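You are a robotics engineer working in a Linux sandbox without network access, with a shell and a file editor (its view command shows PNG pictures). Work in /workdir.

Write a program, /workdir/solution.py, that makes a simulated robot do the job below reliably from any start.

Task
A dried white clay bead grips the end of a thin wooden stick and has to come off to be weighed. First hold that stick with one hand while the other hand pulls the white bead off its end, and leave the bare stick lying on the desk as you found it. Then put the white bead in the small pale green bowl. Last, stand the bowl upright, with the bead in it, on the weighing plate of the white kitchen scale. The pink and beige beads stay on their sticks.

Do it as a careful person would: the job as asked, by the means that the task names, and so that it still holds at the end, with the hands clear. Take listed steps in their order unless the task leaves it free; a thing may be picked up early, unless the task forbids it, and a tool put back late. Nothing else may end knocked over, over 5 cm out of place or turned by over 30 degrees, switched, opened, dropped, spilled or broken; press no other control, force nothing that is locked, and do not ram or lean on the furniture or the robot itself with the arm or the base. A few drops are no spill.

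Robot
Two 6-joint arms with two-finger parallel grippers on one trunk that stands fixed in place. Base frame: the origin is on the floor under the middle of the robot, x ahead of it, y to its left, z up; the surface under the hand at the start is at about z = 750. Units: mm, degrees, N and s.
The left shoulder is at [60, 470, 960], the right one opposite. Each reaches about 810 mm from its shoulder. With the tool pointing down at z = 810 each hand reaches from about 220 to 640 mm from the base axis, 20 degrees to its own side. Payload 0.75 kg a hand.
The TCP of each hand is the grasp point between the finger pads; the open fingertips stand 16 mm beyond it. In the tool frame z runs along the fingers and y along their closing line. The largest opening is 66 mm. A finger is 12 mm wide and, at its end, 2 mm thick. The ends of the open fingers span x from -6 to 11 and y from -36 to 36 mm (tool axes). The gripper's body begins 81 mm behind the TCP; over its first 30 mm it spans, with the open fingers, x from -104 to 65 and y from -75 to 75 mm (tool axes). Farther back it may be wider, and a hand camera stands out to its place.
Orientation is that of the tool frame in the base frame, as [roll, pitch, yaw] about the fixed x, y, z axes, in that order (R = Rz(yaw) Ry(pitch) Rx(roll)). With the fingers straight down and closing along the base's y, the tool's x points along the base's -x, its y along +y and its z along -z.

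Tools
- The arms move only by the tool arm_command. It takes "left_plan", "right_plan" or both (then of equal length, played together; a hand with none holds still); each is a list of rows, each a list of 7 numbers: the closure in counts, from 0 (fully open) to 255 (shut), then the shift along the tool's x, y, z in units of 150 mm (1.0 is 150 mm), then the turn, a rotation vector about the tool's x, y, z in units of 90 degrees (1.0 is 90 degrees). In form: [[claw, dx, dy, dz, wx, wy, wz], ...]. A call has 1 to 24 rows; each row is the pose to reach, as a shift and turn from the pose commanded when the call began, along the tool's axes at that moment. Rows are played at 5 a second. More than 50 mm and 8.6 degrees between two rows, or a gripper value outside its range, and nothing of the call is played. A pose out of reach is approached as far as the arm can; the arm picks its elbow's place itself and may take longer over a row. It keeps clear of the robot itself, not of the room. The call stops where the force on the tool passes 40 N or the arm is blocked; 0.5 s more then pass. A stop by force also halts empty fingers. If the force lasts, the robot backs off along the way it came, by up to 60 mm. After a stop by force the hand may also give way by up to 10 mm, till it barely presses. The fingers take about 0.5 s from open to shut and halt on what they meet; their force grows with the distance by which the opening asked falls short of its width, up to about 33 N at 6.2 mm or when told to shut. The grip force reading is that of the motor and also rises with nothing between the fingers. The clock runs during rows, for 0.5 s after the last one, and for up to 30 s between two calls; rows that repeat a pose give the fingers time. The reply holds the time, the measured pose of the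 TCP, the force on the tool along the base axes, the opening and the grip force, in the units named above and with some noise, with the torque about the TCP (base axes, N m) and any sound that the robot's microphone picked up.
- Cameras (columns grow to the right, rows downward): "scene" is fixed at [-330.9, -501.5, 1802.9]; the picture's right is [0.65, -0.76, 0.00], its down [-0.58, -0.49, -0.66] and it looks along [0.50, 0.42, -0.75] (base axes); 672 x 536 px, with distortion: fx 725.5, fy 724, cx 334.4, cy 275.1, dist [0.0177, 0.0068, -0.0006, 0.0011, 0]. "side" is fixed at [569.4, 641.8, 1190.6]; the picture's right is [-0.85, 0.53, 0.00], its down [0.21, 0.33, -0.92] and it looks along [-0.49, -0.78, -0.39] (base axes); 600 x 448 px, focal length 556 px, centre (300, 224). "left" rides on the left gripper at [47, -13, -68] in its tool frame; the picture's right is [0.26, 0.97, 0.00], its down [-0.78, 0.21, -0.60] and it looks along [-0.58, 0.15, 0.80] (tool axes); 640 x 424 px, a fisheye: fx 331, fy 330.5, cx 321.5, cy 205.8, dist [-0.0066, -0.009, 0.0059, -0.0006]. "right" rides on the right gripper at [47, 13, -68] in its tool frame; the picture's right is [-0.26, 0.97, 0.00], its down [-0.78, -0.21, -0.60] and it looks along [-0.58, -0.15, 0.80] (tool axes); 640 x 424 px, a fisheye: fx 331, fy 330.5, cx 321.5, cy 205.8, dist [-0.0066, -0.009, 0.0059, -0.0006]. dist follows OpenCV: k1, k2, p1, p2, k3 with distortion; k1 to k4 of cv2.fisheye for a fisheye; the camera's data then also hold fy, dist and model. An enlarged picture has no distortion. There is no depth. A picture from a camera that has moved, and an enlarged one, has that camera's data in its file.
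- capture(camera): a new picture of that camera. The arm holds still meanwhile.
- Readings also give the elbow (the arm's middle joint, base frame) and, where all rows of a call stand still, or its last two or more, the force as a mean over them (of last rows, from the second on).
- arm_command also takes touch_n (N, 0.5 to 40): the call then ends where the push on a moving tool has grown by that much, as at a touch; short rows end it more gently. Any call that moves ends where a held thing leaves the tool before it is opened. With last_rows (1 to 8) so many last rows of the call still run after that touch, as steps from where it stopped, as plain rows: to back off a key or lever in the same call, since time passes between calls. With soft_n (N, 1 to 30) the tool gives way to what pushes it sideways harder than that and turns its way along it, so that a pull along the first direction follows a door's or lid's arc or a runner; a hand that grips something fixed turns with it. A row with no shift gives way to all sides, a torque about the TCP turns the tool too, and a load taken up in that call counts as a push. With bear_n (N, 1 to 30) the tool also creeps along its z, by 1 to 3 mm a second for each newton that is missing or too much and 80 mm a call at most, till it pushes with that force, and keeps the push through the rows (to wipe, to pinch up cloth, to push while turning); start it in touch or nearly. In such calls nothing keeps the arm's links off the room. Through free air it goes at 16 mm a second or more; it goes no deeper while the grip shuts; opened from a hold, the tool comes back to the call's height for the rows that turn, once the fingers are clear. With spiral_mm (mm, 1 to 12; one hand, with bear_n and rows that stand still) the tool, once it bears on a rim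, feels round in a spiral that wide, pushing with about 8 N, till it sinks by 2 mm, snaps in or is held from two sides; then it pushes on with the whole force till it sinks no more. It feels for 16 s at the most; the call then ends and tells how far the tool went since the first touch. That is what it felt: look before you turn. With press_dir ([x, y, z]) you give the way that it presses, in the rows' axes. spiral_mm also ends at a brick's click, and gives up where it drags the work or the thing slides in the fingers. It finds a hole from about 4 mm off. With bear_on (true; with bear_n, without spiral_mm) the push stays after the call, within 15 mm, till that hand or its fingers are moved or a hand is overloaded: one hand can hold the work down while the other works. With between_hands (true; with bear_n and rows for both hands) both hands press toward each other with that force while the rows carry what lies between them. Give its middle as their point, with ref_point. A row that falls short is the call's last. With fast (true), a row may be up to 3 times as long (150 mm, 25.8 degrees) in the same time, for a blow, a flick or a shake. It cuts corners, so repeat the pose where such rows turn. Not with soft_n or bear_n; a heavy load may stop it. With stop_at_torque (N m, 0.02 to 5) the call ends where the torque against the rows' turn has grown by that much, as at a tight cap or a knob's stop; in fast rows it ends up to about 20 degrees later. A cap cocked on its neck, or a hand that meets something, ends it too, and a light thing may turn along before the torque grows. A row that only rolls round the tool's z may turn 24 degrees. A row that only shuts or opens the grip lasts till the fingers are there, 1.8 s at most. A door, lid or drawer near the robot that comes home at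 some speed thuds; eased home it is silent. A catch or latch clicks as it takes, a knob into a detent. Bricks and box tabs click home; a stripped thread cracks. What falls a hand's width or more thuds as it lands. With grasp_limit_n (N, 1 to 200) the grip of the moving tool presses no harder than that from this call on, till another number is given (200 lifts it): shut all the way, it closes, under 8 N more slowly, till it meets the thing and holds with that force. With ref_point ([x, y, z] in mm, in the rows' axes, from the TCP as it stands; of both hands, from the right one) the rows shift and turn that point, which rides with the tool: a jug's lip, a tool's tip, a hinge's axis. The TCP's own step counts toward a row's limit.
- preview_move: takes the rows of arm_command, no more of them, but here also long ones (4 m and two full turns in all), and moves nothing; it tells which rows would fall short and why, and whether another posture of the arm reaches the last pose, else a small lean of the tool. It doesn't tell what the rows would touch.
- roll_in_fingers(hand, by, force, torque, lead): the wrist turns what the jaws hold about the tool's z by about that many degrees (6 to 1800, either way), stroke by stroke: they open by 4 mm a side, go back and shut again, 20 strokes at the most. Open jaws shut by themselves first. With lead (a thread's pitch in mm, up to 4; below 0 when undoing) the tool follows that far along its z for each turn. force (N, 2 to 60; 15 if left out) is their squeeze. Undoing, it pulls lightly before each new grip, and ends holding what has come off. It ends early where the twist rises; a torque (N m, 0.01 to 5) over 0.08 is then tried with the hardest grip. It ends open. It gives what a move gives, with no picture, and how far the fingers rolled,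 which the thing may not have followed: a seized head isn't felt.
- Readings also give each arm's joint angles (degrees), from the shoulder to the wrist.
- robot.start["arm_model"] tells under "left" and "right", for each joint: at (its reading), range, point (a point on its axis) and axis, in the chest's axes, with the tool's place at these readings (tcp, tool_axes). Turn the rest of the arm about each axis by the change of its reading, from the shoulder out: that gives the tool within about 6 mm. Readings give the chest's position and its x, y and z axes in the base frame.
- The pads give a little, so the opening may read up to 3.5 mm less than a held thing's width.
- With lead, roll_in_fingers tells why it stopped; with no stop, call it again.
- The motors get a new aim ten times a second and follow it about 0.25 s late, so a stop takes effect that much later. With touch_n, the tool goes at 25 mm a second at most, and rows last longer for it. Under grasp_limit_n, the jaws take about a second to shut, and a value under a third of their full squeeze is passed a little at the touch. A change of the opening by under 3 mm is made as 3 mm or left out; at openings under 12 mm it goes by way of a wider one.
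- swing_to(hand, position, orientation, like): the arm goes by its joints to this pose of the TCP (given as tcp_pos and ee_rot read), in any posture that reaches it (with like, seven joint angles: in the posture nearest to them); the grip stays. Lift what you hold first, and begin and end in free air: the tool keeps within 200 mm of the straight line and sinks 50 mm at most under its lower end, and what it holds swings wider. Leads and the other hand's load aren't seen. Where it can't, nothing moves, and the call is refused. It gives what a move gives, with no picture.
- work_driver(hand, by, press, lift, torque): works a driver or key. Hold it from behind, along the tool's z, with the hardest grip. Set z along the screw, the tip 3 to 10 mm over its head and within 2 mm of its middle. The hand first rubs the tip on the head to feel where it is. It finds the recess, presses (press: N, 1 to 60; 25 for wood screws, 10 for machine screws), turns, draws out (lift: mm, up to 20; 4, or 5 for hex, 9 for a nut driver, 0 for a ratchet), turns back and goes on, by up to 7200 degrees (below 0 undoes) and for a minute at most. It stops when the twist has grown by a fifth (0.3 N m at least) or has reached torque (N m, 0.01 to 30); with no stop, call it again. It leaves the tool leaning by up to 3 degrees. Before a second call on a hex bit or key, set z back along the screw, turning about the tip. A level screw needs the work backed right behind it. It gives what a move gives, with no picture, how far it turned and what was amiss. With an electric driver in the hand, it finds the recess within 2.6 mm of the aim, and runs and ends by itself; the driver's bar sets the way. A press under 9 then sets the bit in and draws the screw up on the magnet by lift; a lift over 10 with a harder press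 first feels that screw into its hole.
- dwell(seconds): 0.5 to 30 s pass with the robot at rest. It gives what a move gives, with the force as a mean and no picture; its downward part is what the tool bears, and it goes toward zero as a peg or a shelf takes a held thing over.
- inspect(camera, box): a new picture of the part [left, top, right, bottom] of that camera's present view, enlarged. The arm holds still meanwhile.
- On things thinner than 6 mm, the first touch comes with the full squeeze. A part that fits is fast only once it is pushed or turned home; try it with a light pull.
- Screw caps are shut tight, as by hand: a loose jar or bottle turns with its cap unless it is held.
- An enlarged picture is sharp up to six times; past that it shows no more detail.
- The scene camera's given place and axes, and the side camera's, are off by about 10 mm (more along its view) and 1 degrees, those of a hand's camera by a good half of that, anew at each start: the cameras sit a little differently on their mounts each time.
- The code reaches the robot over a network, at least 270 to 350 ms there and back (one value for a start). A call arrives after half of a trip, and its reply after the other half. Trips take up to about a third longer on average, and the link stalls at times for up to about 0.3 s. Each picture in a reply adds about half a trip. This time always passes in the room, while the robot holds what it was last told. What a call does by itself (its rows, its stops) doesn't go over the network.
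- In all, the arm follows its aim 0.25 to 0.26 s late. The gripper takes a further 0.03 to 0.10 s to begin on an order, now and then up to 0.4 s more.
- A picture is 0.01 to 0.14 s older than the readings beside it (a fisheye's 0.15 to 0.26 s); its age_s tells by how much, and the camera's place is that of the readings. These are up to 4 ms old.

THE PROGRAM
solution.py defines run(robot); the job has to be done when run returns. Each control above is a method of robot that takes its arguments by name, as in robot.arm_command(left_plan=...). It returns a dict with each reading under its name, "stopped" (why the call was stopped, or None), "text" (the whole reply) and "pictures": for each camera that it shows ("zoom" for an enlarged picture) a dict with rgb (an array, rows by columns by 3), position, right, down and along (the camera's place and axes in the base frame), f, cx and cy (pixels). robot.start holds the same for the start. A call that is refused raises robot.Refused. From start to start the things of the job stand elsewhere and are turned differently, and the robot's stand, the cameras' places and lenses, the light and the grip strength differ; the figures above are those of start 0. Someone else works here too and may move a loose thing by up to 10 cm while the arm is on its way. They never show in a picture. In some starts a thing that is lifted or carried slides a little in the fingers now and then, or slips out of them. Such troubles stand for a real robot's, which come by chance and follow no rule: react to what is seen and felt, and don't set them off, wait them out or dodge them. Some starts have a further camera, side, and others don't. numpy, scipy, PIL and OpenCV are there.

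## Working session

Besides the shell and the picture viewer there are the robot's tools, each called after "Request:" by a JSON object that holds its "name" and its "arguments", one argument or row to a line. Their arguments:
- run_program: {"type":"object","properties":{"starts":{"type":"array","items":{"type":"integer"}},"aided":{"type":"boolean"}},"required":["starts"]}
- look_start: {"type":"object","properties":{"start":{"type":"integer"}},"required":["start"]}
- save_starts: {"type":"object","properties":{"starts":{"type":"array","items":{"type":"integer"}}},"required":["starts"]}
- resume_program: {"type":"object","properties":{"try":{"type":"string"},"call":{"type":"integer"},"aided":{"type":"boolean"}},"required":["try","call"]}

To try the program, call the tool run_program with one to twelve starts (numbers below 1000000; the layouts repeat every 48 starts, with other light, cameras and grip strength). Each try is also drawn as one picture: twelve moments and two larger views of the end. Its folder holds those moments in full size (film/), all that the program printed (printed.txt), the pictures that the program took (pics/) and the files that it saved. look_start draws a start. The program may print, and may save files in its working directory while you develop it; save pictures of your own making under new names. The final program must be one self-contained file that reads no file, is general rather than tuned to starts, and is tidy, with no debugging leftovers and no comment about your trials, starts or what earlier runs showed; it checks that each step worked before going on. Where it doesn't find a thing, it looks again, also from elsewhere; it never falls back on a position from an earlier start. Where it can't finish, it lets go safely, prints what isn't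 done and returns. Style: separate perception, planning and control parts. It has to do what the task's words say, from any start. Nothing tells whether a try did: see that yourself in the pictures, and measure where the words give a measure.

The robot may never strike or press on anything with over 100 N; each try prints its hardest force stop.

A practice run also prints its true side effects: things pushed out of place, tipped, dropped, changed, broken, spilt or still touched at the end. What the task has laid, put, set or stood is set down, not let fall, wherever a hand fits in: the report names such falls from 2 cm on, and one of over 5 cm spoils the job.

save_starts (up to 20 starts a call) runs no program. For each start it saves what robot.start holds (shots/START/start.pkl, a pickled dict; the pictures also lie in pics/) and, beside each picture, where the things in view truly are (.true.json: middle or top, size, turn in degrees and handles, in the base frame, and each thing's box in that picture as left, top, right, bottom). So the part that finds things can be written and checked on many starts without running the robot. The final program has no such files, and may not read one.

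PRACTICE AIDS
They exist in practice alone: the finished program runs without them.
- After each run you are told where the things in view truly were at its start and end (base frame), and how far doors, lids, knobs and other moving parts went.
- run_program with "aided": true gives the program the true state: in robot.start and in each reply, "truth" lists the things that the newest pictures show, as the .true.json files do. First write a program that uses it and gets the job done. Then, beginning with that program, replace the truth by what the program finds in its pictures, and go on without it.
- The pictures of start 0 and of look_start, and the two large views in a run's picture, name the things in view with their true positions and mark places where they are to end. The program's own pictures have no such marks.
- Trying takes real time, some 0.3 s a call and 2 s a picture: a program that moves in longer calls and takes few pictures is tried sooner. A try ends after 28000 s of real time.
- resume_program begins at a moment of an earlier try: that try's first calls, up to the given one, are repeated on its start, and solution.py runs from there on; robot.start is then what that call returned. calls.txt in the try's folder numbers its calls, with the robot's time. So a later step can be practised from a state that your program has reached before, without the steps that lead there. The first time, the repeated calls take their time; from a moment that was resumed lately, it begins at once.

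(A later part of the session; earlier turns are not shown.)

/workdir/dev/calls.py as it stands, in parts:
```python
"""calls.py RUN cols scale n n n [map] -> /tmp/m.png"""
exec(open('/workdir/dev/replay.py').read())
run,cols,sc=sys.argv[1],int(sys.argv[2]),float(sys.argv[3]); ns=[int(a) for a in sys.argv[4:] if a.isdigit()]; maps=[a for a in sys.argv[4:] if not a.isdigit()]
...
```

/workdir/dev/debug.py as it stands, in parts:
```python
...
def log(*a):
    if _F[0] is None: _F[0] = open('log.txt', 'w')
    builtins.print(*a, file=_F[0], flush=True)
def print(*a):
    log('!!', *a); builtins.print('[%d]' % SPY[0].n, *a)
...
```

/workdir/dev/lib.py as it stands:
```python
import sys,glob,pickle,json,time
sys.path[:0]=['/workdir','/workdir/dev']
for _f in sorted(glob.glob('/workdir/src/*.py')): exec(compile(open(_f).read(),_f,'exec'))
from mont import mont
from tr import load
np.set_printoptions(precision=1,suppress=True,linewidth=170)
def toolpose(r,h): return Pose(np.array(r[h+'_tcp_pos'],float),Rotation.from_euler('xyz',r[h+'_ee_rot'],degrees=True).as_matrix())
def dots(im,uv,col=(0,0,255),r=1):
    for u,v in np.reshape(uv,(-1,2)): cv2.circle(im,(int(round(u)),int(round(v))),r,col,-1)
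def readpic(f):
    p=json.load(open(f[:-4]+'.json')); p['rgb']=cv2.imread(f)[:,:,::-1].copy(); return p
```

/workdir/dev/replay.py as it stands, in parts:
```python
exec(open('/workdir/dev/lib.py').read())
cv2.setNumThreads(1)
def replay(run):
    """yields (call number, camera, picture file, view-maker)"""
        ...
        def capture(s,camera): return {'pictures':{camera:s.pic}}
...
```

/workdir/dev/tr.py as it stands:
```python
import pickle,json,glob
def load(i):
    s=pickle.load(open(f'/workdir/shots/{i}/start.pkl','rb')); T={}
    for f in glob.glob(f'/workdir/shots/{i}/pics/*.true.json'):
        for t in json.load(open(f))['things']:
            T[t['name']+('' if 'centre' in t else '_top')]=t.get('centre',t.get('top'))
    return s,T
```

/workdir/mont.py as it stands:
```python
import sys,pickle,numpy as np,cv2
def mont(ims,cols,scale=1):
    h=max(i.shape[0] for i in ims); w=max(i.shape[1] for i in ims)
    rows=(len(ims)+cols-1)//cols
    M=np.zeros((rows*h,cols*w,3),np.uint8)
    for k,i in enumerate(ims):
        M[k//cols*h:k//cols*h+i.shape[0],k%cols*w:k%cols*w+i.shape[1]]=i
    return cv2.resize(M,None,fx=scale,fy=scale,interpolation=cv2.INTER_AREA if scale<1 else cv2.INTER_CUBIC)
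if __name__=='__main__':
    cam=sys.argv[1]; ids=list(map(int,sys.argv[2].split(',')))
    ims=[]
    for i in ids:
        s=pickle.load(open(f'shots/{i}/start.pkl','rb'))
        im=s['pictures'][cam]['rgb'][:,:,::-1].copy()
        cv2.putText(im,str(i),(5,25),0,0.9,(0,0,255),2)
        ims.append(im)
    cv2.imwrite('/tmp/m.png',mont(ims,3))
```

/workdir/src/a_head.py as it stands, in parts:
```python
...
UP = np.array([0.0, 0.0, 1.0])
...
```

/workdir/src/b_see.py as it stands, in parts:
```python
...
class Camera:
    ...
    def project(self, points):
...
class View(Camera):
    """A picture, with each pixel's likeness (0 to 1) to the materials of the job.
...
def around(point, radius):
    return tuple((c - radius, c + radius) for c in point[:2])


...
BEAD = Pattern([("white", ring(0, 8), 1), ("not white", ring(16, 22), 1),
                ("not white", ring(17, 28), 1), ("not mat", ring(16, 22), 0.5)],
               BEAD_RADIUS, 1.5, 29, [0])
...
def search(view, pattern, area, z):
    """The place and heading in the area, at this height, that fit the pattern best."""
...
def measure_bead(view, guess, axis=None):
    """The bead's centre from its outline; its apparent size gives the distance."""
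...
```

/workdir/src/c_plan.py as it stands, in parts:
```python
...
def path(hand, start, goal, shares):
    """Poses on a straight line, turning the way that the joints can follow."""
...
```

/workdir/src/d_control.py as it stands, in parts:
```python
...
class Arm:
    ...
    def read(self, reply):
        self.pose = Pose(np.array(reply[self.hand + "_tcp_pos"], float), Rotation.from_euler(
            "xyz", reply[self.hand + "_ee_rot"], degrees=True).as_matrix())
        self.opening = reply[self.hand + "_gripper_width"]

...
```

View /tmp/m.png

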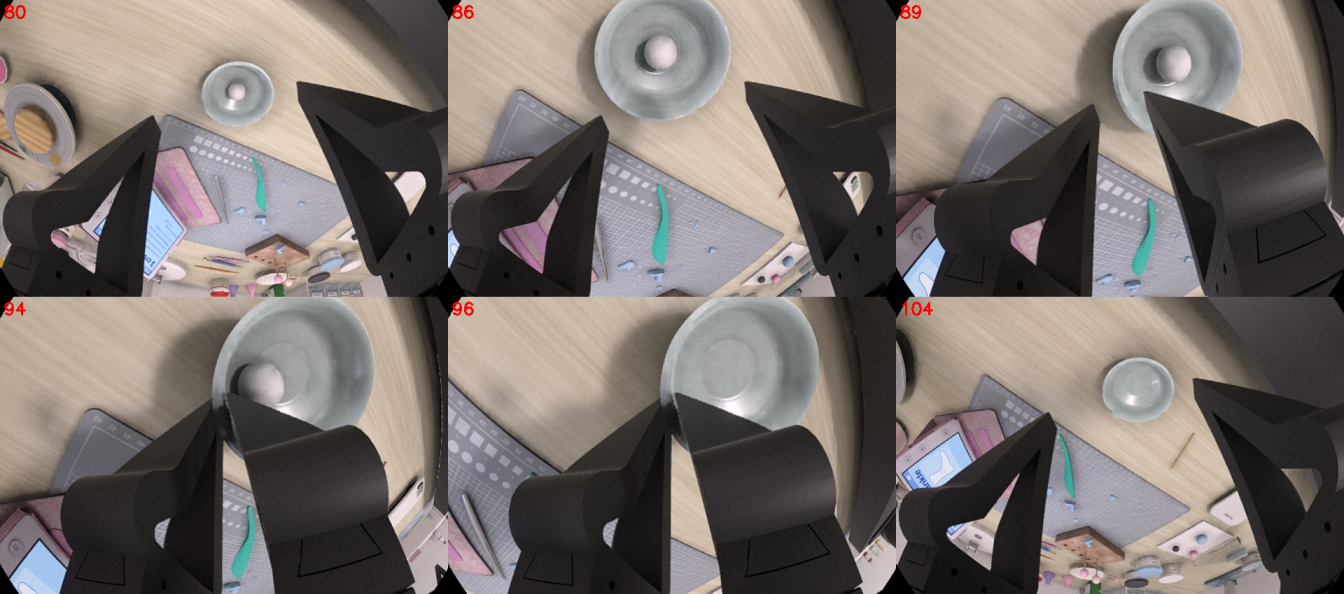

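```bash
cd /workdir; sed -n '/FAULT/,$p' runs/012_start31/log.txt | grep -E "!!|>>|see|MISS|measure|grip.*\(0" | cut -c1-130 | head -90; python3 - <<'E'
import pickle
L=pickle.load(open('runs/012_start30/log.pkl','rb'))
for n,name,kw,r in L:
    if 91<=n<=99 and name=='arm_command': print(n,len(kw.get('right_plan',[])),r.get('t'),r.get('right_tcp_pos'),r.get('right_gripper_width'),r.get('right_grasp_force'),[l for l in r['text'].split('\n') if not l.startswith(('left','right','chest','t:'))])
import glob
for f in glob.glob('runs/01*/log.pkl'):
    for n,name,kw,r in pickle.load(open(f,'rb')):
        x=[l for l in r['text'].split('\n') if not l.startswith(('left','right','chest','t:')) and name=='arm_command']
        if x: print(f,n,x)
E
```

```text
!! FAULT bead_way
   47 see bowl [ 244.8 -168.4  779.1] h 0.0 fit 0.53 out 0.42 [1.1 0.2] 
   49 see bowl [ 245.4 -167.8  779.9] h 0.0 fit 0.52 out 0.40 [0.9 0.5] 
   52 measure_bowl [ 245.6 -164.8  779.6] d [ 0.3  3.1 -0.3] out 0.34 [-0.4  0.8]
   59 see bowl [ 248.6 -175.   780.8] h 0.0 fit 0.76 out 0.99 [-1.6  4.2] 
   59 see white bead [ 269.3 -166.8  760.5] h 0.0 fit 0.68 out 1.00 [0. 0.] 
>> weigh_bowl
   61 see bowl [ 247.9 -175.8  779.9] h 0.0 fit 0.75 out 0.98 [-1.5  4.7] 
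   61 see white bead [ 267.2 -167.9  760.5] h 0.0 fit 0.59 out 1.00 [0. 0.] 
>> relay_bowl right
>> pick_bowl right
   65 see bowl [ 242.4 -172.5  778.2] h 0.0 fit 0.72 out 0.80 [1.  3.8] 
   67 see bowl [ 242.1 -168.5  778.8] h 0.0 fit 0.68 out 0.70 [0.9 3.1] 
   70 see bowl [ 237.6 -167.3  778.2] h 0.0 fit 0.53 out 0.47 [0.9 2.2] 
   72 grip right (0,) w 4.8 g 32.6
   74 measure_bowl [ 238.7 -167.7  798.2] d [ 1.8 -1.4  0.1] out 0.32 [1.4 1.9]
>> carry_bowl [285. -90. 750.]
   76 measure_bowl [286.1 -90.9 794.4] d [ 0.2  0.8 -0.7] out 0.32 [1.  1.7]
>> set_bowl_down
   85 see bowl [292.2 -97.1 777.5] h 0.0 fit 0.75 out 0.99 [-1.1  3.5] 
   85 MISS white bead [313.1 -93.1 760.5] h 0.0 fit 0.56 out 0.33 [0. 0.] [310.7 -90.6 762. ]
!! While trying to stand the bowl on the scale: the bead is not in the bowl.
>> put_bead
>> fetch_bead
   87 see white bead [308.8 -88.6 760.5] h 0.0 fit 0.66 out 0.81 [0. 0.] 
   89 see bowl [291.1 -97.8 777.7] h 0.0 fit 0.76 out 1.00 [-0.8  3.3] 
>> weigh_bowl
   91 see bowl [291.3 -97.9 777.5] h 0.0 fit 0.76 out 1.00 [-0.6  3.4] 
   91 MISS white bead [311.9 -92.1 760.5] h 0.0 fit 0.57 out 0.44 [0. 0.] [308.3 -89.9 762. ]
!! While trying to stand the bowl on the scale: the bead is not in the bowl.
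>> put_bead
>> fetch_bead
   93 see white bead [308.3 -89.1 760.5] h 0.0 fit 0.67 out 0.86 [0. 0.] 
   95 see bowl [291.2 -97.9 777.6] h 0.0 fit 0.75 out 0.99 [-0.8  3.6] 
>> weigh_bowl
   97 see bowl [291.4 -97.8 777.7] h 0.0 fit 0.76 out 1.00 [-0.8  3.5] 
   97 MISS white bead [308.  -85.9 760.5] h 0.0 fit 0.57 out 0.36 [0. 0.] [308.4 -89.8 762.2]
!! While trying to stand the bowl on the scale: the bead is not in the bowl.
>> put_bead
>> fetch_bead
   99 see white bead [308.3 -88.5 760.5] h 0.0 fit 0.68 out 0.88 [0. 0.] 
  101 see bowl [291.2 -97.8 778. ] h 0.0 fit 0.75 out 1.00 [-0.5  3.4] 
>> weigh_bowl
  103 see bowl [291.4 -97.9 777.5] h 0.0 fit 0.76 out 1.00 [-0.7  3.5] 
  103 MISS white bead [307.9 -86.6 760.5] h 0.0 fit 0.61 out 0.39 [0. 0.] [308.4 -89.9 762. ]
!! While trying to stand the bowl on the scale: the bead is not in the bowl.
>> put_bead
>> fetch_bead
  105 see white bead [308.6 -91.8 760.5] h 0.0 fit 0.63 out 0.50 [0. 0.] 
  107 see bowl [291.3 -97.7 777.7] h 0.0 fit 0.76 out 1.00 [-0.7  3.4] 
>> weigh_bowl
  109 see bowl [291.4 -97.7 777.6] h 0.0 fit 0.75 out 1.00 [-0.5  3.4] 
  109 see white bead [309.6 -89.7 760.5] h 0.0 fit 0.70 out 1.00 [0. 0.] 
  113 see scale [324.6 253.8 766.3] h -0.9 fit 0.76 out 0.87 [0. 0.] 
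  114 see scale [324.6 246.6 752.6] h 0.1 fit 0.61 out 0.88 [0. 0.] 
  116 see scale [327.6 253.4 766.4] h -0.6 fit 0.70 out 0.57 [0. 0.] 
>> pick_bowl left
  118 see bowl [284.8 -75.6 785.4] h 0.0 fit 0.71 out 0.76 [ 1.5 -0.8] 
  120 see bowl [284.6 -75.4 785.4] h 0.0 fit 0.73 out 0.97 [ 1.4 -0.4] 
  122 see bowl [285.5 -76.  785.4] h 0.0 fit 0.71 out 0.78 [ 1.1 -0.7] 
  127 see bowl [285.2 -76.7 784.7] h 0.0 fit 0.58 out 0.57 [1.6 0.3] 
  131 grip left (0,) w 3.1 g 32.8
  135 measure_bowl [286.1 -73.6 804.8] d [0.8 2.7 2.7] out 0.42 [0.9 1.2]
>> carry_bowl [327.6 253.4 768. ]
  139 measure_bowl [308.3  84.  804.1] d [ 0.3 -0.4 -1. ] out 0.43 [0.5 2.3]
  141 measure_bowl [304.9  85.  818.4] d [-0.1 -0.2  0. ] out 0.43 [1.  1.8]
  144 measure_bowl [328.3 253.4 825.3] d [0.5 2.  2.5] out 0.20 [0.2 0.7]
>> set_bowl_down
  153 see bowl [327.2 257.5 798.5] h 0.0 fit 0.78 out 0.76 [1.8 0.9] 
  153 MISS white bead [347.8 263.3 775.4] h 0.0 fit 0.52 out 0.28 [0. 0.] [345.7 258.  783. ]
!! While trying to stand the bowl on the scale: the bead is not in the bowl.
>> put_bead
>> fetch_bead
  155 MISS white bead [404.5 367.1 783. ] h 0.0 fit 0.67 out 0.43 [0. 0.] [403.7 371.5 778.5]
  159 see white bead [ 304.5 -231.3  760.5] h 0.0 fit 0.91 out 1.00 [0. 0.] 
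  162 see bowl [327.9 256.9 798.4] h 0.0 fit 0.78 out 0.66 [3.2 0.6] 
>> relay_bowl left [ 304.5 -231.3  760.5]
>> pick_bowl left
  166 see bowl [331.5 260.7 800.7] h 0.0 fit 0.79 out 0.60 [ 1.5 -0.6] 
  168 see bowl [334.3 259.9 800.8] h 0.0 fit 0.75 out 0.49 [ 1.9 -1.2] 
  171 see bowl [335.5 259.7 799.2] h 0.0 fit 0.67 out 0.38 [ 1.5 -0.9] 
  173 grip left (0,) w 3.4 g 33.3
  175 measure_bowl [341.2 260.1 812.5] d [ 5.2  0.1 -4.3] out 0.19 [0.8 1.5]
>> carry_bowl [275. 110. 750.]
  178 measure_bowl [276.2 107.3 800. ] d [ 0.4 -2.8  0.5] out 0.47 [1.  1.7]
>> set_bowl_down
  186 see white bead [ 304.6 -228.6  760.5] h 0.0 fit 0.91 out 1.00 [0. 0.] 
  187 MISS stick with the white bead [ 304.7 -226.2  751.6] h 356.0 fit 0.18 out 0.00 [0. 0.] [ 305.1 -226.6  760.5]
  190 see white bead [ 305.2 -224.8  760.5] h 0.0 fit 0.91 out 1.00 [0. 0.] 
  192 see white bead [ 305.8 -223.6  761.2] h 0.0 fit 0.90 out 0.68 [0. 0.] 
91 3 153.7 [374.1, -224.1, 780.5] 4.1 32.9 []
92 3 155.2 [373.3, -225.9, 796.0] 3.8 32.8 []
93 2 156.4 [374.1, -223.8, 798.8] 3.8 33.5 []
95 9 159.7 [334.6, -111.4, 800.5] 3.8 32.7 []
97 4 162.0 [334.8, -107.4, 784.0] 3.8 33.2 ['heard: thud, thud']
98 1 163.1 [335.2, -107.0, 784.1] 3.8 33.2 []
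99 3 164.7 [335.2, -106.7, 784.5] 17.8 0.0 []
runs/011_start18/log.pkl 30 ['heard: pop']
runs/012_start31/log.pkl 33 ['heard: pop']
runs/011_start25/log.pkl 33 ['heard: pop']
runs/011_start21/log.pkl 32 ['heard: pop']
runs/011_start19/log.pkl 33 ['heard: pop']
runs/010_start7/log.pkl 30 ['heard: pop']
runs/011_start16/log.pkl 30 ['heard: pop']
runs/012_start30/log.pkl 30 ['heard: pop']
runs/012_start30/log.pkl 97 ['heard: thud, thud']
runs/010_start6/log.pkl 30 ['heard: pop']
runs/012_start26/log.pkl 54 ['heard: pop']
runs/011_start20/log.pkl 34 ['heard: pop']
runs/011_start13/log.pkl 33 ['heard: pop']
runs/011_start14/log.pkl 31 ['heard: pop']
runs/012_start29/log.pkl 44 ['heard: pop']
runs/010_start2/log.pkl 33 ['heard: pop']
runs/012_start27/log.pkl 53 ['heard: pop']
runs/011_start17/log.pkl 33 ['heard: pop']
runs/010_start12/log.pkl 35 ['heard: pop']
runs/012_start28/log.pkl 38 ['heard: pop']
runs/011_start23/log.pkl 31 ['heard: pop']
runs/010_start9/log.pkl 30 ['heard: pop']
runs/010_start8/log.pkl 32 ['heard: pop']
runs/010_start1/log.pkl 33 ['heard: pop']
runs/011_start24/log.pkl 35 ['heard: pop']
runs/010_start39/log.pkl 35 ['heard: pop']
runs/011_start22/log.pkl 32 ['heard: pop']
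```

```bash
cd /workdir; cat > /tmp/t5.py <<'E'
exec(open('/workdir/dev/replay.py').read())
import re
from multiprocessing import Pool
def one(run):
    txt=open(run+'/log.txt').read(); out=[]
    ms={int(a):np.array(b.split(),float) for a,b in re.findall(r'(\d+) see bowl \[(.*?)\].*\n +\1 (?:see|MISS) white bead',txt)}
    for n,cam,f,v,pic,arms in replay(run):
        if n in ms: out.append((run,n,pic,v,ms[n]))
    return out
with Pool(2) as p: D=sum(p.map(one,sorted(glob.glob('runs/01[0-9]*'))),[])
pickle.dump([(r,n,pic,dict(v.__dict__),b) for r,n,pic,v,b in D],open('/tmp/inbowl.pkl','wb')); print(len(D))
E
python3 /tmp/t5.py; cat > /tmp/t6.py <<'E'
exec(open('/workdir/dev/lib.py').read())
D=pickle.load(open('/tmp/inbowl.pkl','rb')); ims=[]; last=None
for r,n,pic,d,b in D:
    v=View.__new__(View); v.__dict__=d
    if last and last[0]==r and n-last[1]<7 : last=(r,n); continue
    last=(r,n)
    mid=b-15.5*UP; rough=search(v,BEAD,around(mid,22),mid[2]); g=measure_bead(v,rough.p)
    ratio=np.linalg.norm(rough.p-v.position)/np.linalg.norm(g.p-v.position)
    u=v.project(b).astype(int); P=np.pad(pic['rgb'][:,:,::-1],((70,70),(70,70),(0,0)))[u[1]:u[1]+140,u[0]:u[0]+140].copy()
    cv2.putText(P,f'{r[15:]}:{n}',(2,12),0,0.45,(0,0,255),1); cv2.putText(P,f'{rough.score:.2f} {g.score:.2f} {ratio:.2f}',(2,134),0,0.45,(255,0,0),1); ims.append(P)
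print(len(ims)); cv2.imwrite('/tmp/m.png',mont(ims,11,1.0))
E
python3 /tmp/t6.py
```

```text
110
74
```

View /tmp/m.png

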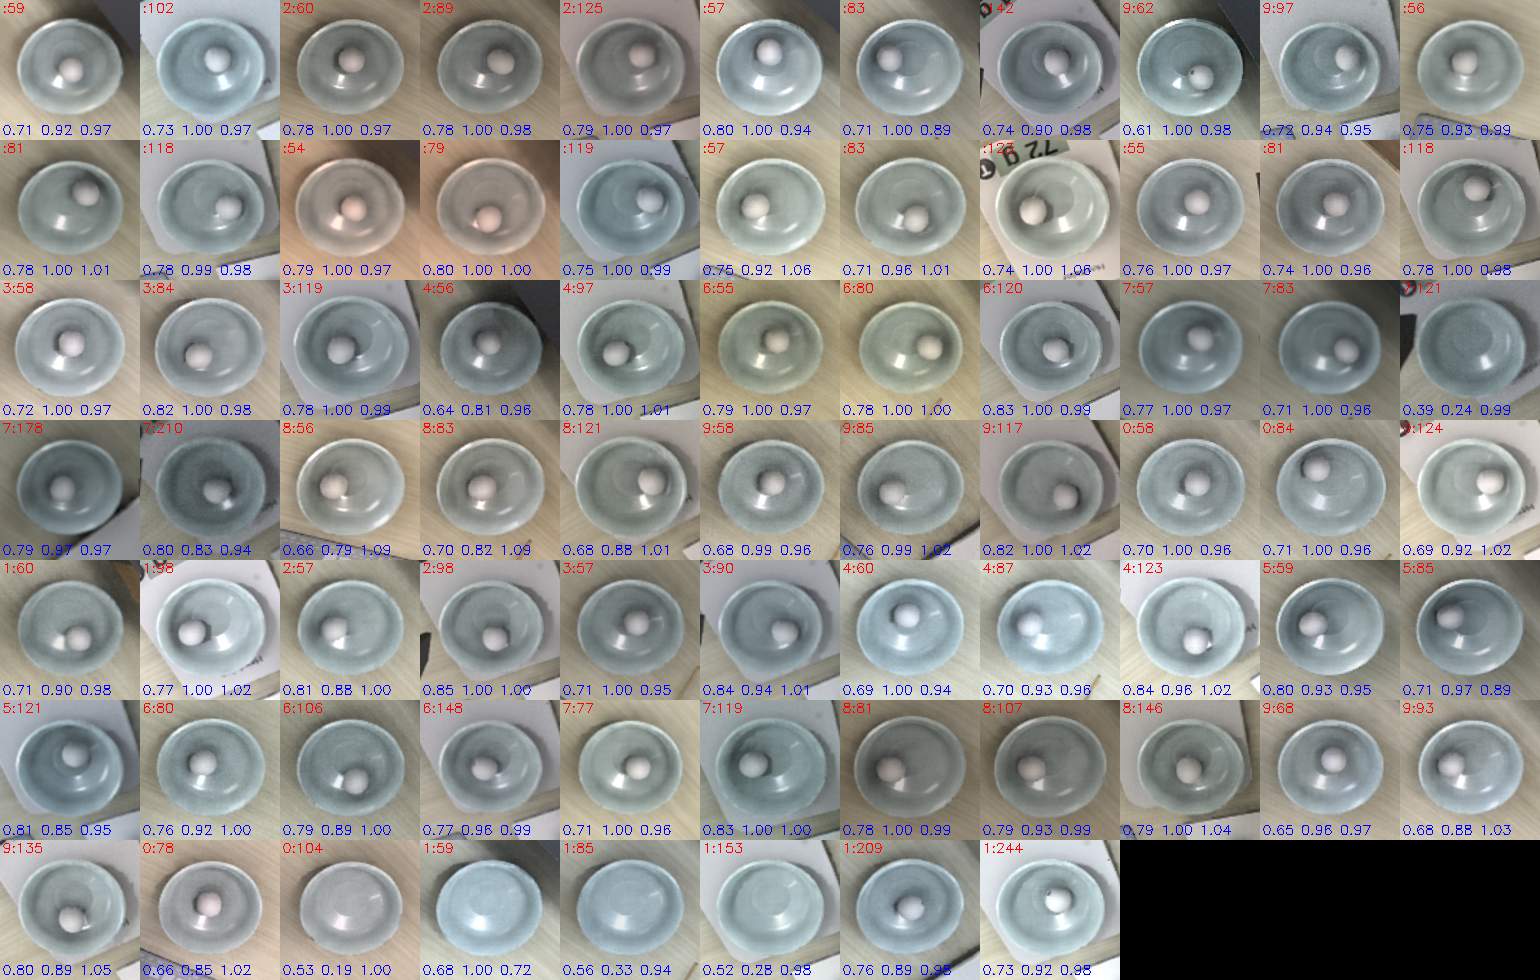

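```bash
cd /workdir; cat > dev/mkreplay.py <<'E'
"""mkreplay.py RUN first last hand limit -> solution.py that repeats those calls"""
import sys,pickle
run,a,b,hand,limit=sys.argv[1],int(sys.argv[2]),int(sys.argv[3]),sys.argv[4],float(sys.argv[5])
L=pickle.load(open(run+'/log.pkl','rb'))
calls=[(name,kw) for n,name,kw,r in L if a<=n<=b]
open('/workdir/solution.py','w').write(f'''
CALLS={calls!r}
def run(robot):
    for i,(name,kw) in enumerate(CALLS):
        if i==0 and {limit}: kw['grasp_limit_n']={limit}
        r=getattr(robot,name)(**kw)
        if name=='arm_command': print({a}+i,r['t'],r['{hand}_tcp_pos'],r['{hand}_gripper_width'],r['{hand}_grasp_force'],[l for l in r['text'].split('\\n') if 'heard' in l])
    robot.capture(camera='{hand}')
''')
E
cp solution.py /tmp/solution_keep.py; head -5 runs/012_start30/calls.txt | cut -c1-200; sed -n '88,96p' runs/012_start30/calls.txt | cut -c1-120; python3 dev/mkreplay.py runs/012_start30 91 99 right 0
```

```text
1 0.7 s capture
2 3.8 s arm_command
3 6.3 s arm_command
4 6.6 s capture
5 7.2 s capture
88 149.4 s arm_command
89 149.8 s capture
90 152.1 s arm_command
91 153.7 s arm_command
92 155.2 s arm_command
93 156.4 s arm_command
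94 156.8 s capture
95 159.7 s arm_command
96 160.1 s capture
```

Request:
{"name": "resume_program", "arguments": {
  "try": "012_start30",
  "call": 90
}}

```text
start 30: the program ran to its end; ended at 165 s after 10 calls; force stops 0; side effects: none; picture: runs/013_start30/film.png
truly, at the start (base frame, mm): white bead stick middle [333.0, 36.0, 756.0], turned -90.0 degrees; white clay bead middle [296.0, 21.0, 760.0], turned -90.0 degrees; bead bowl top [293.0, -260.0, 757.0], turned 78.0 degrees; bead bowl middle [293.0, -260.0, 767.0], turned 78.0 degrees; kitchen scale pan top [328.0, 250.0, 768.0], turned -90.0 degrees; kitchen scale tare button middle [247.0, 211.0, 769.0], slid to -0.0 (shut 0.0, open 2.0); pointed clay offcut middle [485.0, 21.0, 755.0]; kitchen scale middle [310.0, 250.0, 759.0], turned -90.0 degrees; green modelling tool middle [483.0, -78.0, 756.0], turned 37.0 degrees; blue clay ball middle [465.0, 285.0, 769.0]; creased clay boot middle [553.0, -28.0, 758.0]; lamp head middle [652.0, -140.0, 1115.0], turned to 15.0 degrees (shut 0.0, open 30.0); smooth clay boot middle [613.0, 61.0, 783.0]; tablet next key middle [557.0, -318.0, 852.0], slid to -0.0 (shut 0.0, open 1.0); grey craft mat middle [565.0, -49.0, 751.0], turned -90.0 degrees; big clay offcut middle [552.0, -77.0, 755.0]
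truly, at the end (base frame, mm): white bead stick middle [333.0, 36.0, 752.0], turned -69.0 degrees; white clay bead middle [202.0, -13.0, 760.0], turned 52.0 degrees; bead bowl top [295.0, -98.0, 757.0], turned 91.0 degrees; bead bowl middle [295.0, -98.0, 767.0], turned 91.0 degrees; kitchen scale pan top [328.0, 250.0, 768.0], turned -90.0 degrees; clay trimming middle [452.0, -55.0, 753.0], turned -90.0 degrees; green modelling tool middle [483.0, -78.0, 756.0], turned 37.0 degrees; kitchen scale middle [310.0, 250.0, 759.0], turned -90.0 degrees; pointed clay offcut middle [485.0, 21.0, 755.0]; steel detail rod middle [544.0, -120.0, 756.0], turned 36.0 degrees; kitchen scale tare button middle [247.0, 211.0, 769.0], slid to -0.0 (shut 0.0, open 2.0); big clay offcut middle [552.0, -77.0, 755.0]; blue clay ball middle [465.0, 285.0, 769.0]; creased clay boot middle [553.0, -28.0, 758.0]; grey craft mat middle [565.0, -49.0, 751.0], turned -90.0 degrees; white work tile middle [495.0, 310.0, 753.0], turned -88.0 degrees
truly, parts that move: kitchen scale tare button slides from 0 (shut) to 2 (open) mm: -0 at the start, -0 to -0 on the way, -0 at the end; lamp head turns from 0 (shut) to 30 (open) degrees: 15 at the start, 15 to 15 on the way, 15 at the end; tablet next key slides from 0 (shut) to 1 (open) mm: -0 at the start, -0 to -0 on the way, -0 at the end; tablet back key slides from 0 (shut) to 1 (open) mm: -0 at the start, -0 to -0 on the way, -0 at the end; tablet power key slides from 0 (shut) to 1 (open) mm: -0 at the start, -0 to -0 on the way, -0 at the end; turntable plate turns from 0 (shut) to 360 (open) degrees: -0 at the start, -0 to -0 on the way, -0 at the end; tablet holder turns from 0 (shut) to -45 (open) degrees: 0.1 at the start, 0.1 to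 0.1 on the way, 0.1 at the end
91 153.7 [374.1, -224.2, 780.5] 4.1 33.0 []
92 155.2 [373.2, -225.9, 796.0] 3.8 33.1 []
93 156.4 [374.4, -223.8, 798.6] 3.8 32.8 []
95 159.7 [333.8, -110.6, 800.7] 3.8 33.3 []
97 162.0 [334.2, -107.5, 784.3] 3.8 33.0 []
98 163.0 [334.7, -107.0, 784.6] 3.8 33.1 []
99 164.5 [334.7, -106.5, 784.8] 17.8 0.0 []
```

```bash
cd /workdir; python3 dev/mkreplay.py runs/012_start30 91 99 right 6
```

```text
(no output)
```

Request:
{"name": "resume_program", "arguments": {
  "try": "012_start30",
  "call": 90
}}

```text
start 30: the program ran to its end; ended at 166 s after 10 calls; force stops 0; side effects: none; picture: runs/014_start30/film.png
truly, at the start (base frame, mm): white bead stick middle [333.0, 36.0, 756.0], turned -90.0 degrees; white clay bead middle [296.0, 21.0, 760.0], turned -90.0 degrees; bead bowl top [293.0, -260.0, 757.0], turned 78.0 degrees; bead bowl middle [293.0, -260.0, 767.0], turned 78.0 degrees; kitchen scale pan top [328.0, 250.0, 768.0], turned -90.0 degrees; kitchen scale tare button middle [247.0, 211.0, 769.0], slid to -0.0 (shut 0.0, open 2.0); pointed clay offcut middle [485.0, 21.0, 755.0]; kitchen scale middle [310.0, 250.0, 759.0], turned -90.0 degrees; green modelling tool middle [483.0, -78.0, 756.0], turned 37.0 degrees; blue clay ball middle [465.0, 285.0, 769.0]; creased clay boot middle [553.0, -28.0, 758.0]; lamp head middle [652.0, -140.0, 1115.0], turned to 15.0 degrees (shut 0.0, open 30.0); smooth clay boot middle [613.0, 61.0, 783.0]; tablet next key middle [557.0, -318.0, 852.0], slid to -0.0 (shut 0.0, open 1.0); grey craft mat middle [565.0, -49.0, 751.0], turned -90.0 degrees; big clay offcut middle [552.0, -77.0, 755.0]
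truly, at the end (base frame, mm): white bead stick middle [333.0, 36.0, 752.0], turned -69.0 degrees; white clay bead middle [310.0, -105.0, 767.0], turned -44.0 degrees; bead bowl top [298.0, -98.0, 757.0], turned 89.0 degrees; bead bowl middle [298.0, -98.0, 767.0], turned 89.0 degrees; kitchen scale pan top [328.0, 250.0, 768.0], turned -90.0 degrees; clay trimming middle [452.0, -55.0, 753.0], turned -90.0 degrees; green modelling tool middle [483.0, -78.0, 756.0], turned 37.0 degrees; kitchen scale middle [310.0, 250.0, 759.0], turned -90.0 degrees; steel detail rod middle [544.0, -120.0, 756.0], turned 36.0 degrees; pointed clay offcut middle [485.0, 21.0, 755.0]; kitchen scale tare button middle [247.0, 211.0, 769.0], slid to -0.0 (shut 0.0, open 2.0); big clay offcut middle [552.0, -77.0, 755.0]; blue clay ball middle [465.0, 285.0, 769.0]; creased clay boot middle [553.0, -28.0, 758.0]; grey craft mat middle [565.0, -49.0, 751.0], turned -90.0 degrees; white work tile middle [495.0, 310.0, 753.0], turned -88.0 degrees
truly, parts that move: kitchen scale tare button slides from 0 (shut) to 2 (open) mm: -0 at the start, -0 to -0 on the way, -0 at the end; lamp head turns from 0 (shut) to 30 (open) degrees: 15 at the start, 15 to 15 on the way, 15 at the end; tablet next key slides from 0 (shut) to 1 (open) mm: -0 at the start, -0 to -0 on the way, -0 at the end; tablet power key slides from 0 (shut) to 1 (open) mm: -0 at the start, -0 to -0 on the way, -0 at the end; tablet back key slides from 0 (shut) to 1 (open) mm: -0 at the start, -0 to -0 on the way, -0 at the end
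91 155.0 [373.2, -223.8, 779.2] 5.0 6.9 []
92 156.5 [372.7, -225.4, 795.4] 5.0 6.7 []
93 157.7 [374.6, -224.1, 799.2] 5.0 7.0 []
95 160.9 [333.9, -110.8, 800.6] 5.0 6.4 []
97 163.1 [334.2, -107.5, 781.2] 5.0 5.9 []
98 164.2 [334.1, -107.5, 781.3] 5.0 6.6 []
99 165.6 [334.5, -107.0, 782.7] 18.0 0.0 []
```

```bash
cd /workdir; python3 - <<'E'
import cv2,glob,sys
sys.path.insert(0,'.')
from mont import mont
fs=[f for r in ('013','014') for f in sorted(glob.glob(f'runs/{r}_start30/pics/*right.png'))[-3:]]
print(fs); cv2.imwrite('/tmp/m.png',mont([cv2.imread(f) for f in fs],3,0.7))
E
python3 dev/mkreplay.py runs/011_start17 101 117 left 6
```

```text
['runs/013_start30/pics/118_right.png', 'runs/013_start30/pics/120_right.png', 'runs/013_start30/pics/125_right.png', 'runs/014_start30/pics/119_right.png', 'runs/014_start30/pics/121_right.png', 'runs/014_start30/pics/125_right.png']
```

View /tmp/m.png

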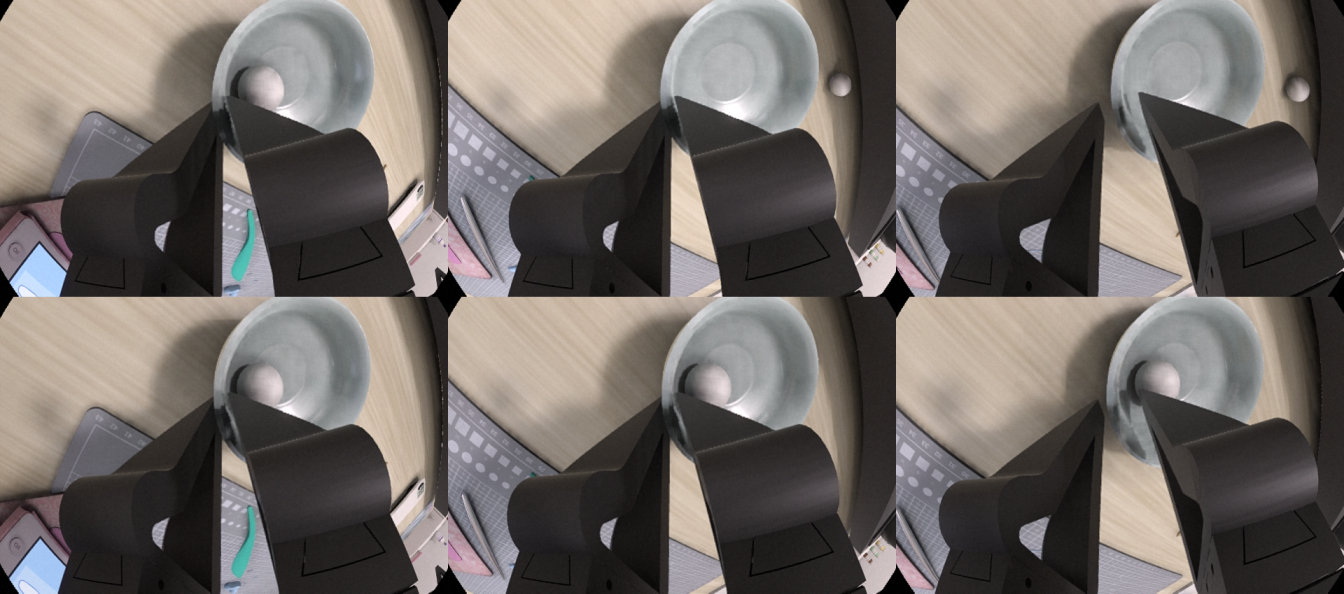

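Request:
{"name": "resume_program", "arguments": {
  "try": "011_start17",
  "call": 100
}}

```text
start 17: the program ran to its end; ended at 200 s after 18 calls; force stops 0; side effects: none; picture: runs/015_start17/film.png
truly, at the start (base frame, mm): white bead stick middle [333.0, -14.0, 756.0], turned -90.0 degrees; white clay bead middle [296.0, -29.0, 760.0], turned -90.0 degrees; bead bowl top [303.0, -165.0, 757.0], turned -148.0 degrees; bead bowl middle [303.0, -165.0, 767.0], turned -148.0 degrees; kitchen scale pan top [328.0, 200.0, 768.0], turned -90.0 degrees; kitchen scale tare button middle [247.0, 161.0, 769.0], slid to -0.0 (shut 0.0, open 2.0); kitchen scale middle [310.0, 200.0, 759.0], turned -90.0 degrees; blue clay ball middle [465.0, 235.0, 769.0]; pointed clay offcut middle [485.0, -29.0, 755.0]; white work tile middle [495.0, 260.0, 753.0], turned -88.0 degrees; black clay ball middle [538.0, 225.0, 765.0]; clay trimming middle [455.0, -94.0, 754.0], turned -90.0 degrees; lamp head middle [652.0, -190.0, 1115.0], turned to 15.0 degrees (shut 0.0, open 30.0); pink clay ball middle [530.0, 295.0, 768.0]; green modelling tool middle [483.0, -128.0, 756.0], turned 37.0 degrees; smooth clay boot middle [613.0, 11.0, 783.0]
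truly, at the end (base frame, mm): white bead stick middle [334.0, -16.0, 752.0], turned -70.0 degrees; white clay bead middle [245.0, -103.0, 767.0], turned 143.0 degrees; bead bowl top [244.0, -113.0, 757.0], turned 180.0 degrees; bead bowl middle [244.0, -113.0, 767.0], turned 180.0 degrees; kitchen scale pan top [328.0, 200.0, 768.0], turned -90.0 degrees; kitchen scale middle [310.0, 200.0, 759.0], turned -90.0 degrees; kitchen scale tare button middle [247.0, 161.0, 769.0], slid to -0.0 (shut 0.0, open 2.0); blue clay ball middle [465.0, 235.0, 769.0]; white work tile middle [495.0, 260.0, 753.0], turned -88.0 degrees; black clay ball middle [538.0, 225.0, 765.0]; pink clay ball middle [530.0, 295.0, 768.0]; clear clay roller middle [495.0, 363.0, 762.0], turned -89.0 degrees; tablet back key middle [545.0, -356.0, 827.0], slid to -0.0 (shut 0.0, open 1.0); tablet next key middle [557.0, -368.0, 852.0], slid to -0.0 (shut 0.0, open 1.0); tablet power key middle [527.0, -337.0, 787.0], slid to -0.0 (shut 0.0, open 1.0); clear rolling paddle middle [465.0, 445.0, 767.0], turned -94.0 degrees
truly, parts that move: kitchen scale tare button slides from 0 (shut) to 2 (open) mm: -0 at the start, -0 to -0 on the way, -0 at the end; lamp head turns from 0 (shut) to 30 (open) degrees: 15 at the start, 15 to 15 on the way, 15 at the end; tablet back key slides from 0 (shut) to 1 (open) mm: -0 at the start, -0 to -0 on the way, -0 at the end; tablet next key slides from 0 (shut) to 1 (open) mm: -0 at the start, -0 to -0 on the way, -0 at the end; turntable plate turns from 0 (shut) to 360 (open) degrees: -0 at the start, -0 to -0 on the way, -0 at the end; tablet power key slides from 0 (shut) to 1 (open) mm: -0 at the start, -0 to -0 on the way, -0 at the end
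101 175.5 [268.6, -82.2, 791.5] 4.1 6.6 []
102 177.0 [267.2, -76.8, 796.7] 4.1 6.5 []
103 179.4 [269.0, -82.9, 811.8] 0.0 16.4 []
105 182.9 [287.3, 55.6, 800.3] 0.0 16.4 []
106 184.3 [287.8, 58.7, 797.2] 0.0 15.7 []
108 186.4 [287.0, 59.6, 814.9] 0.0 16.1 []
110 190.3 [321.0, 222.3, 821.2] 0.0 16.2 []
111 191.7 [321.7, 224.9, 819.0] 0.0 16.8 []
114 194.7 [322.9, 224.4, 800.6] 0.0 16.4 []
115 196.1 [322.6, 224.7, 797.3] 0.0 16.8 []
116 197.2 [322.4, 224.8, 797.3] 0.0 16.1 []
117 198.9 [322.7, 224.7, 797.5] 18.0 0.0 []
```

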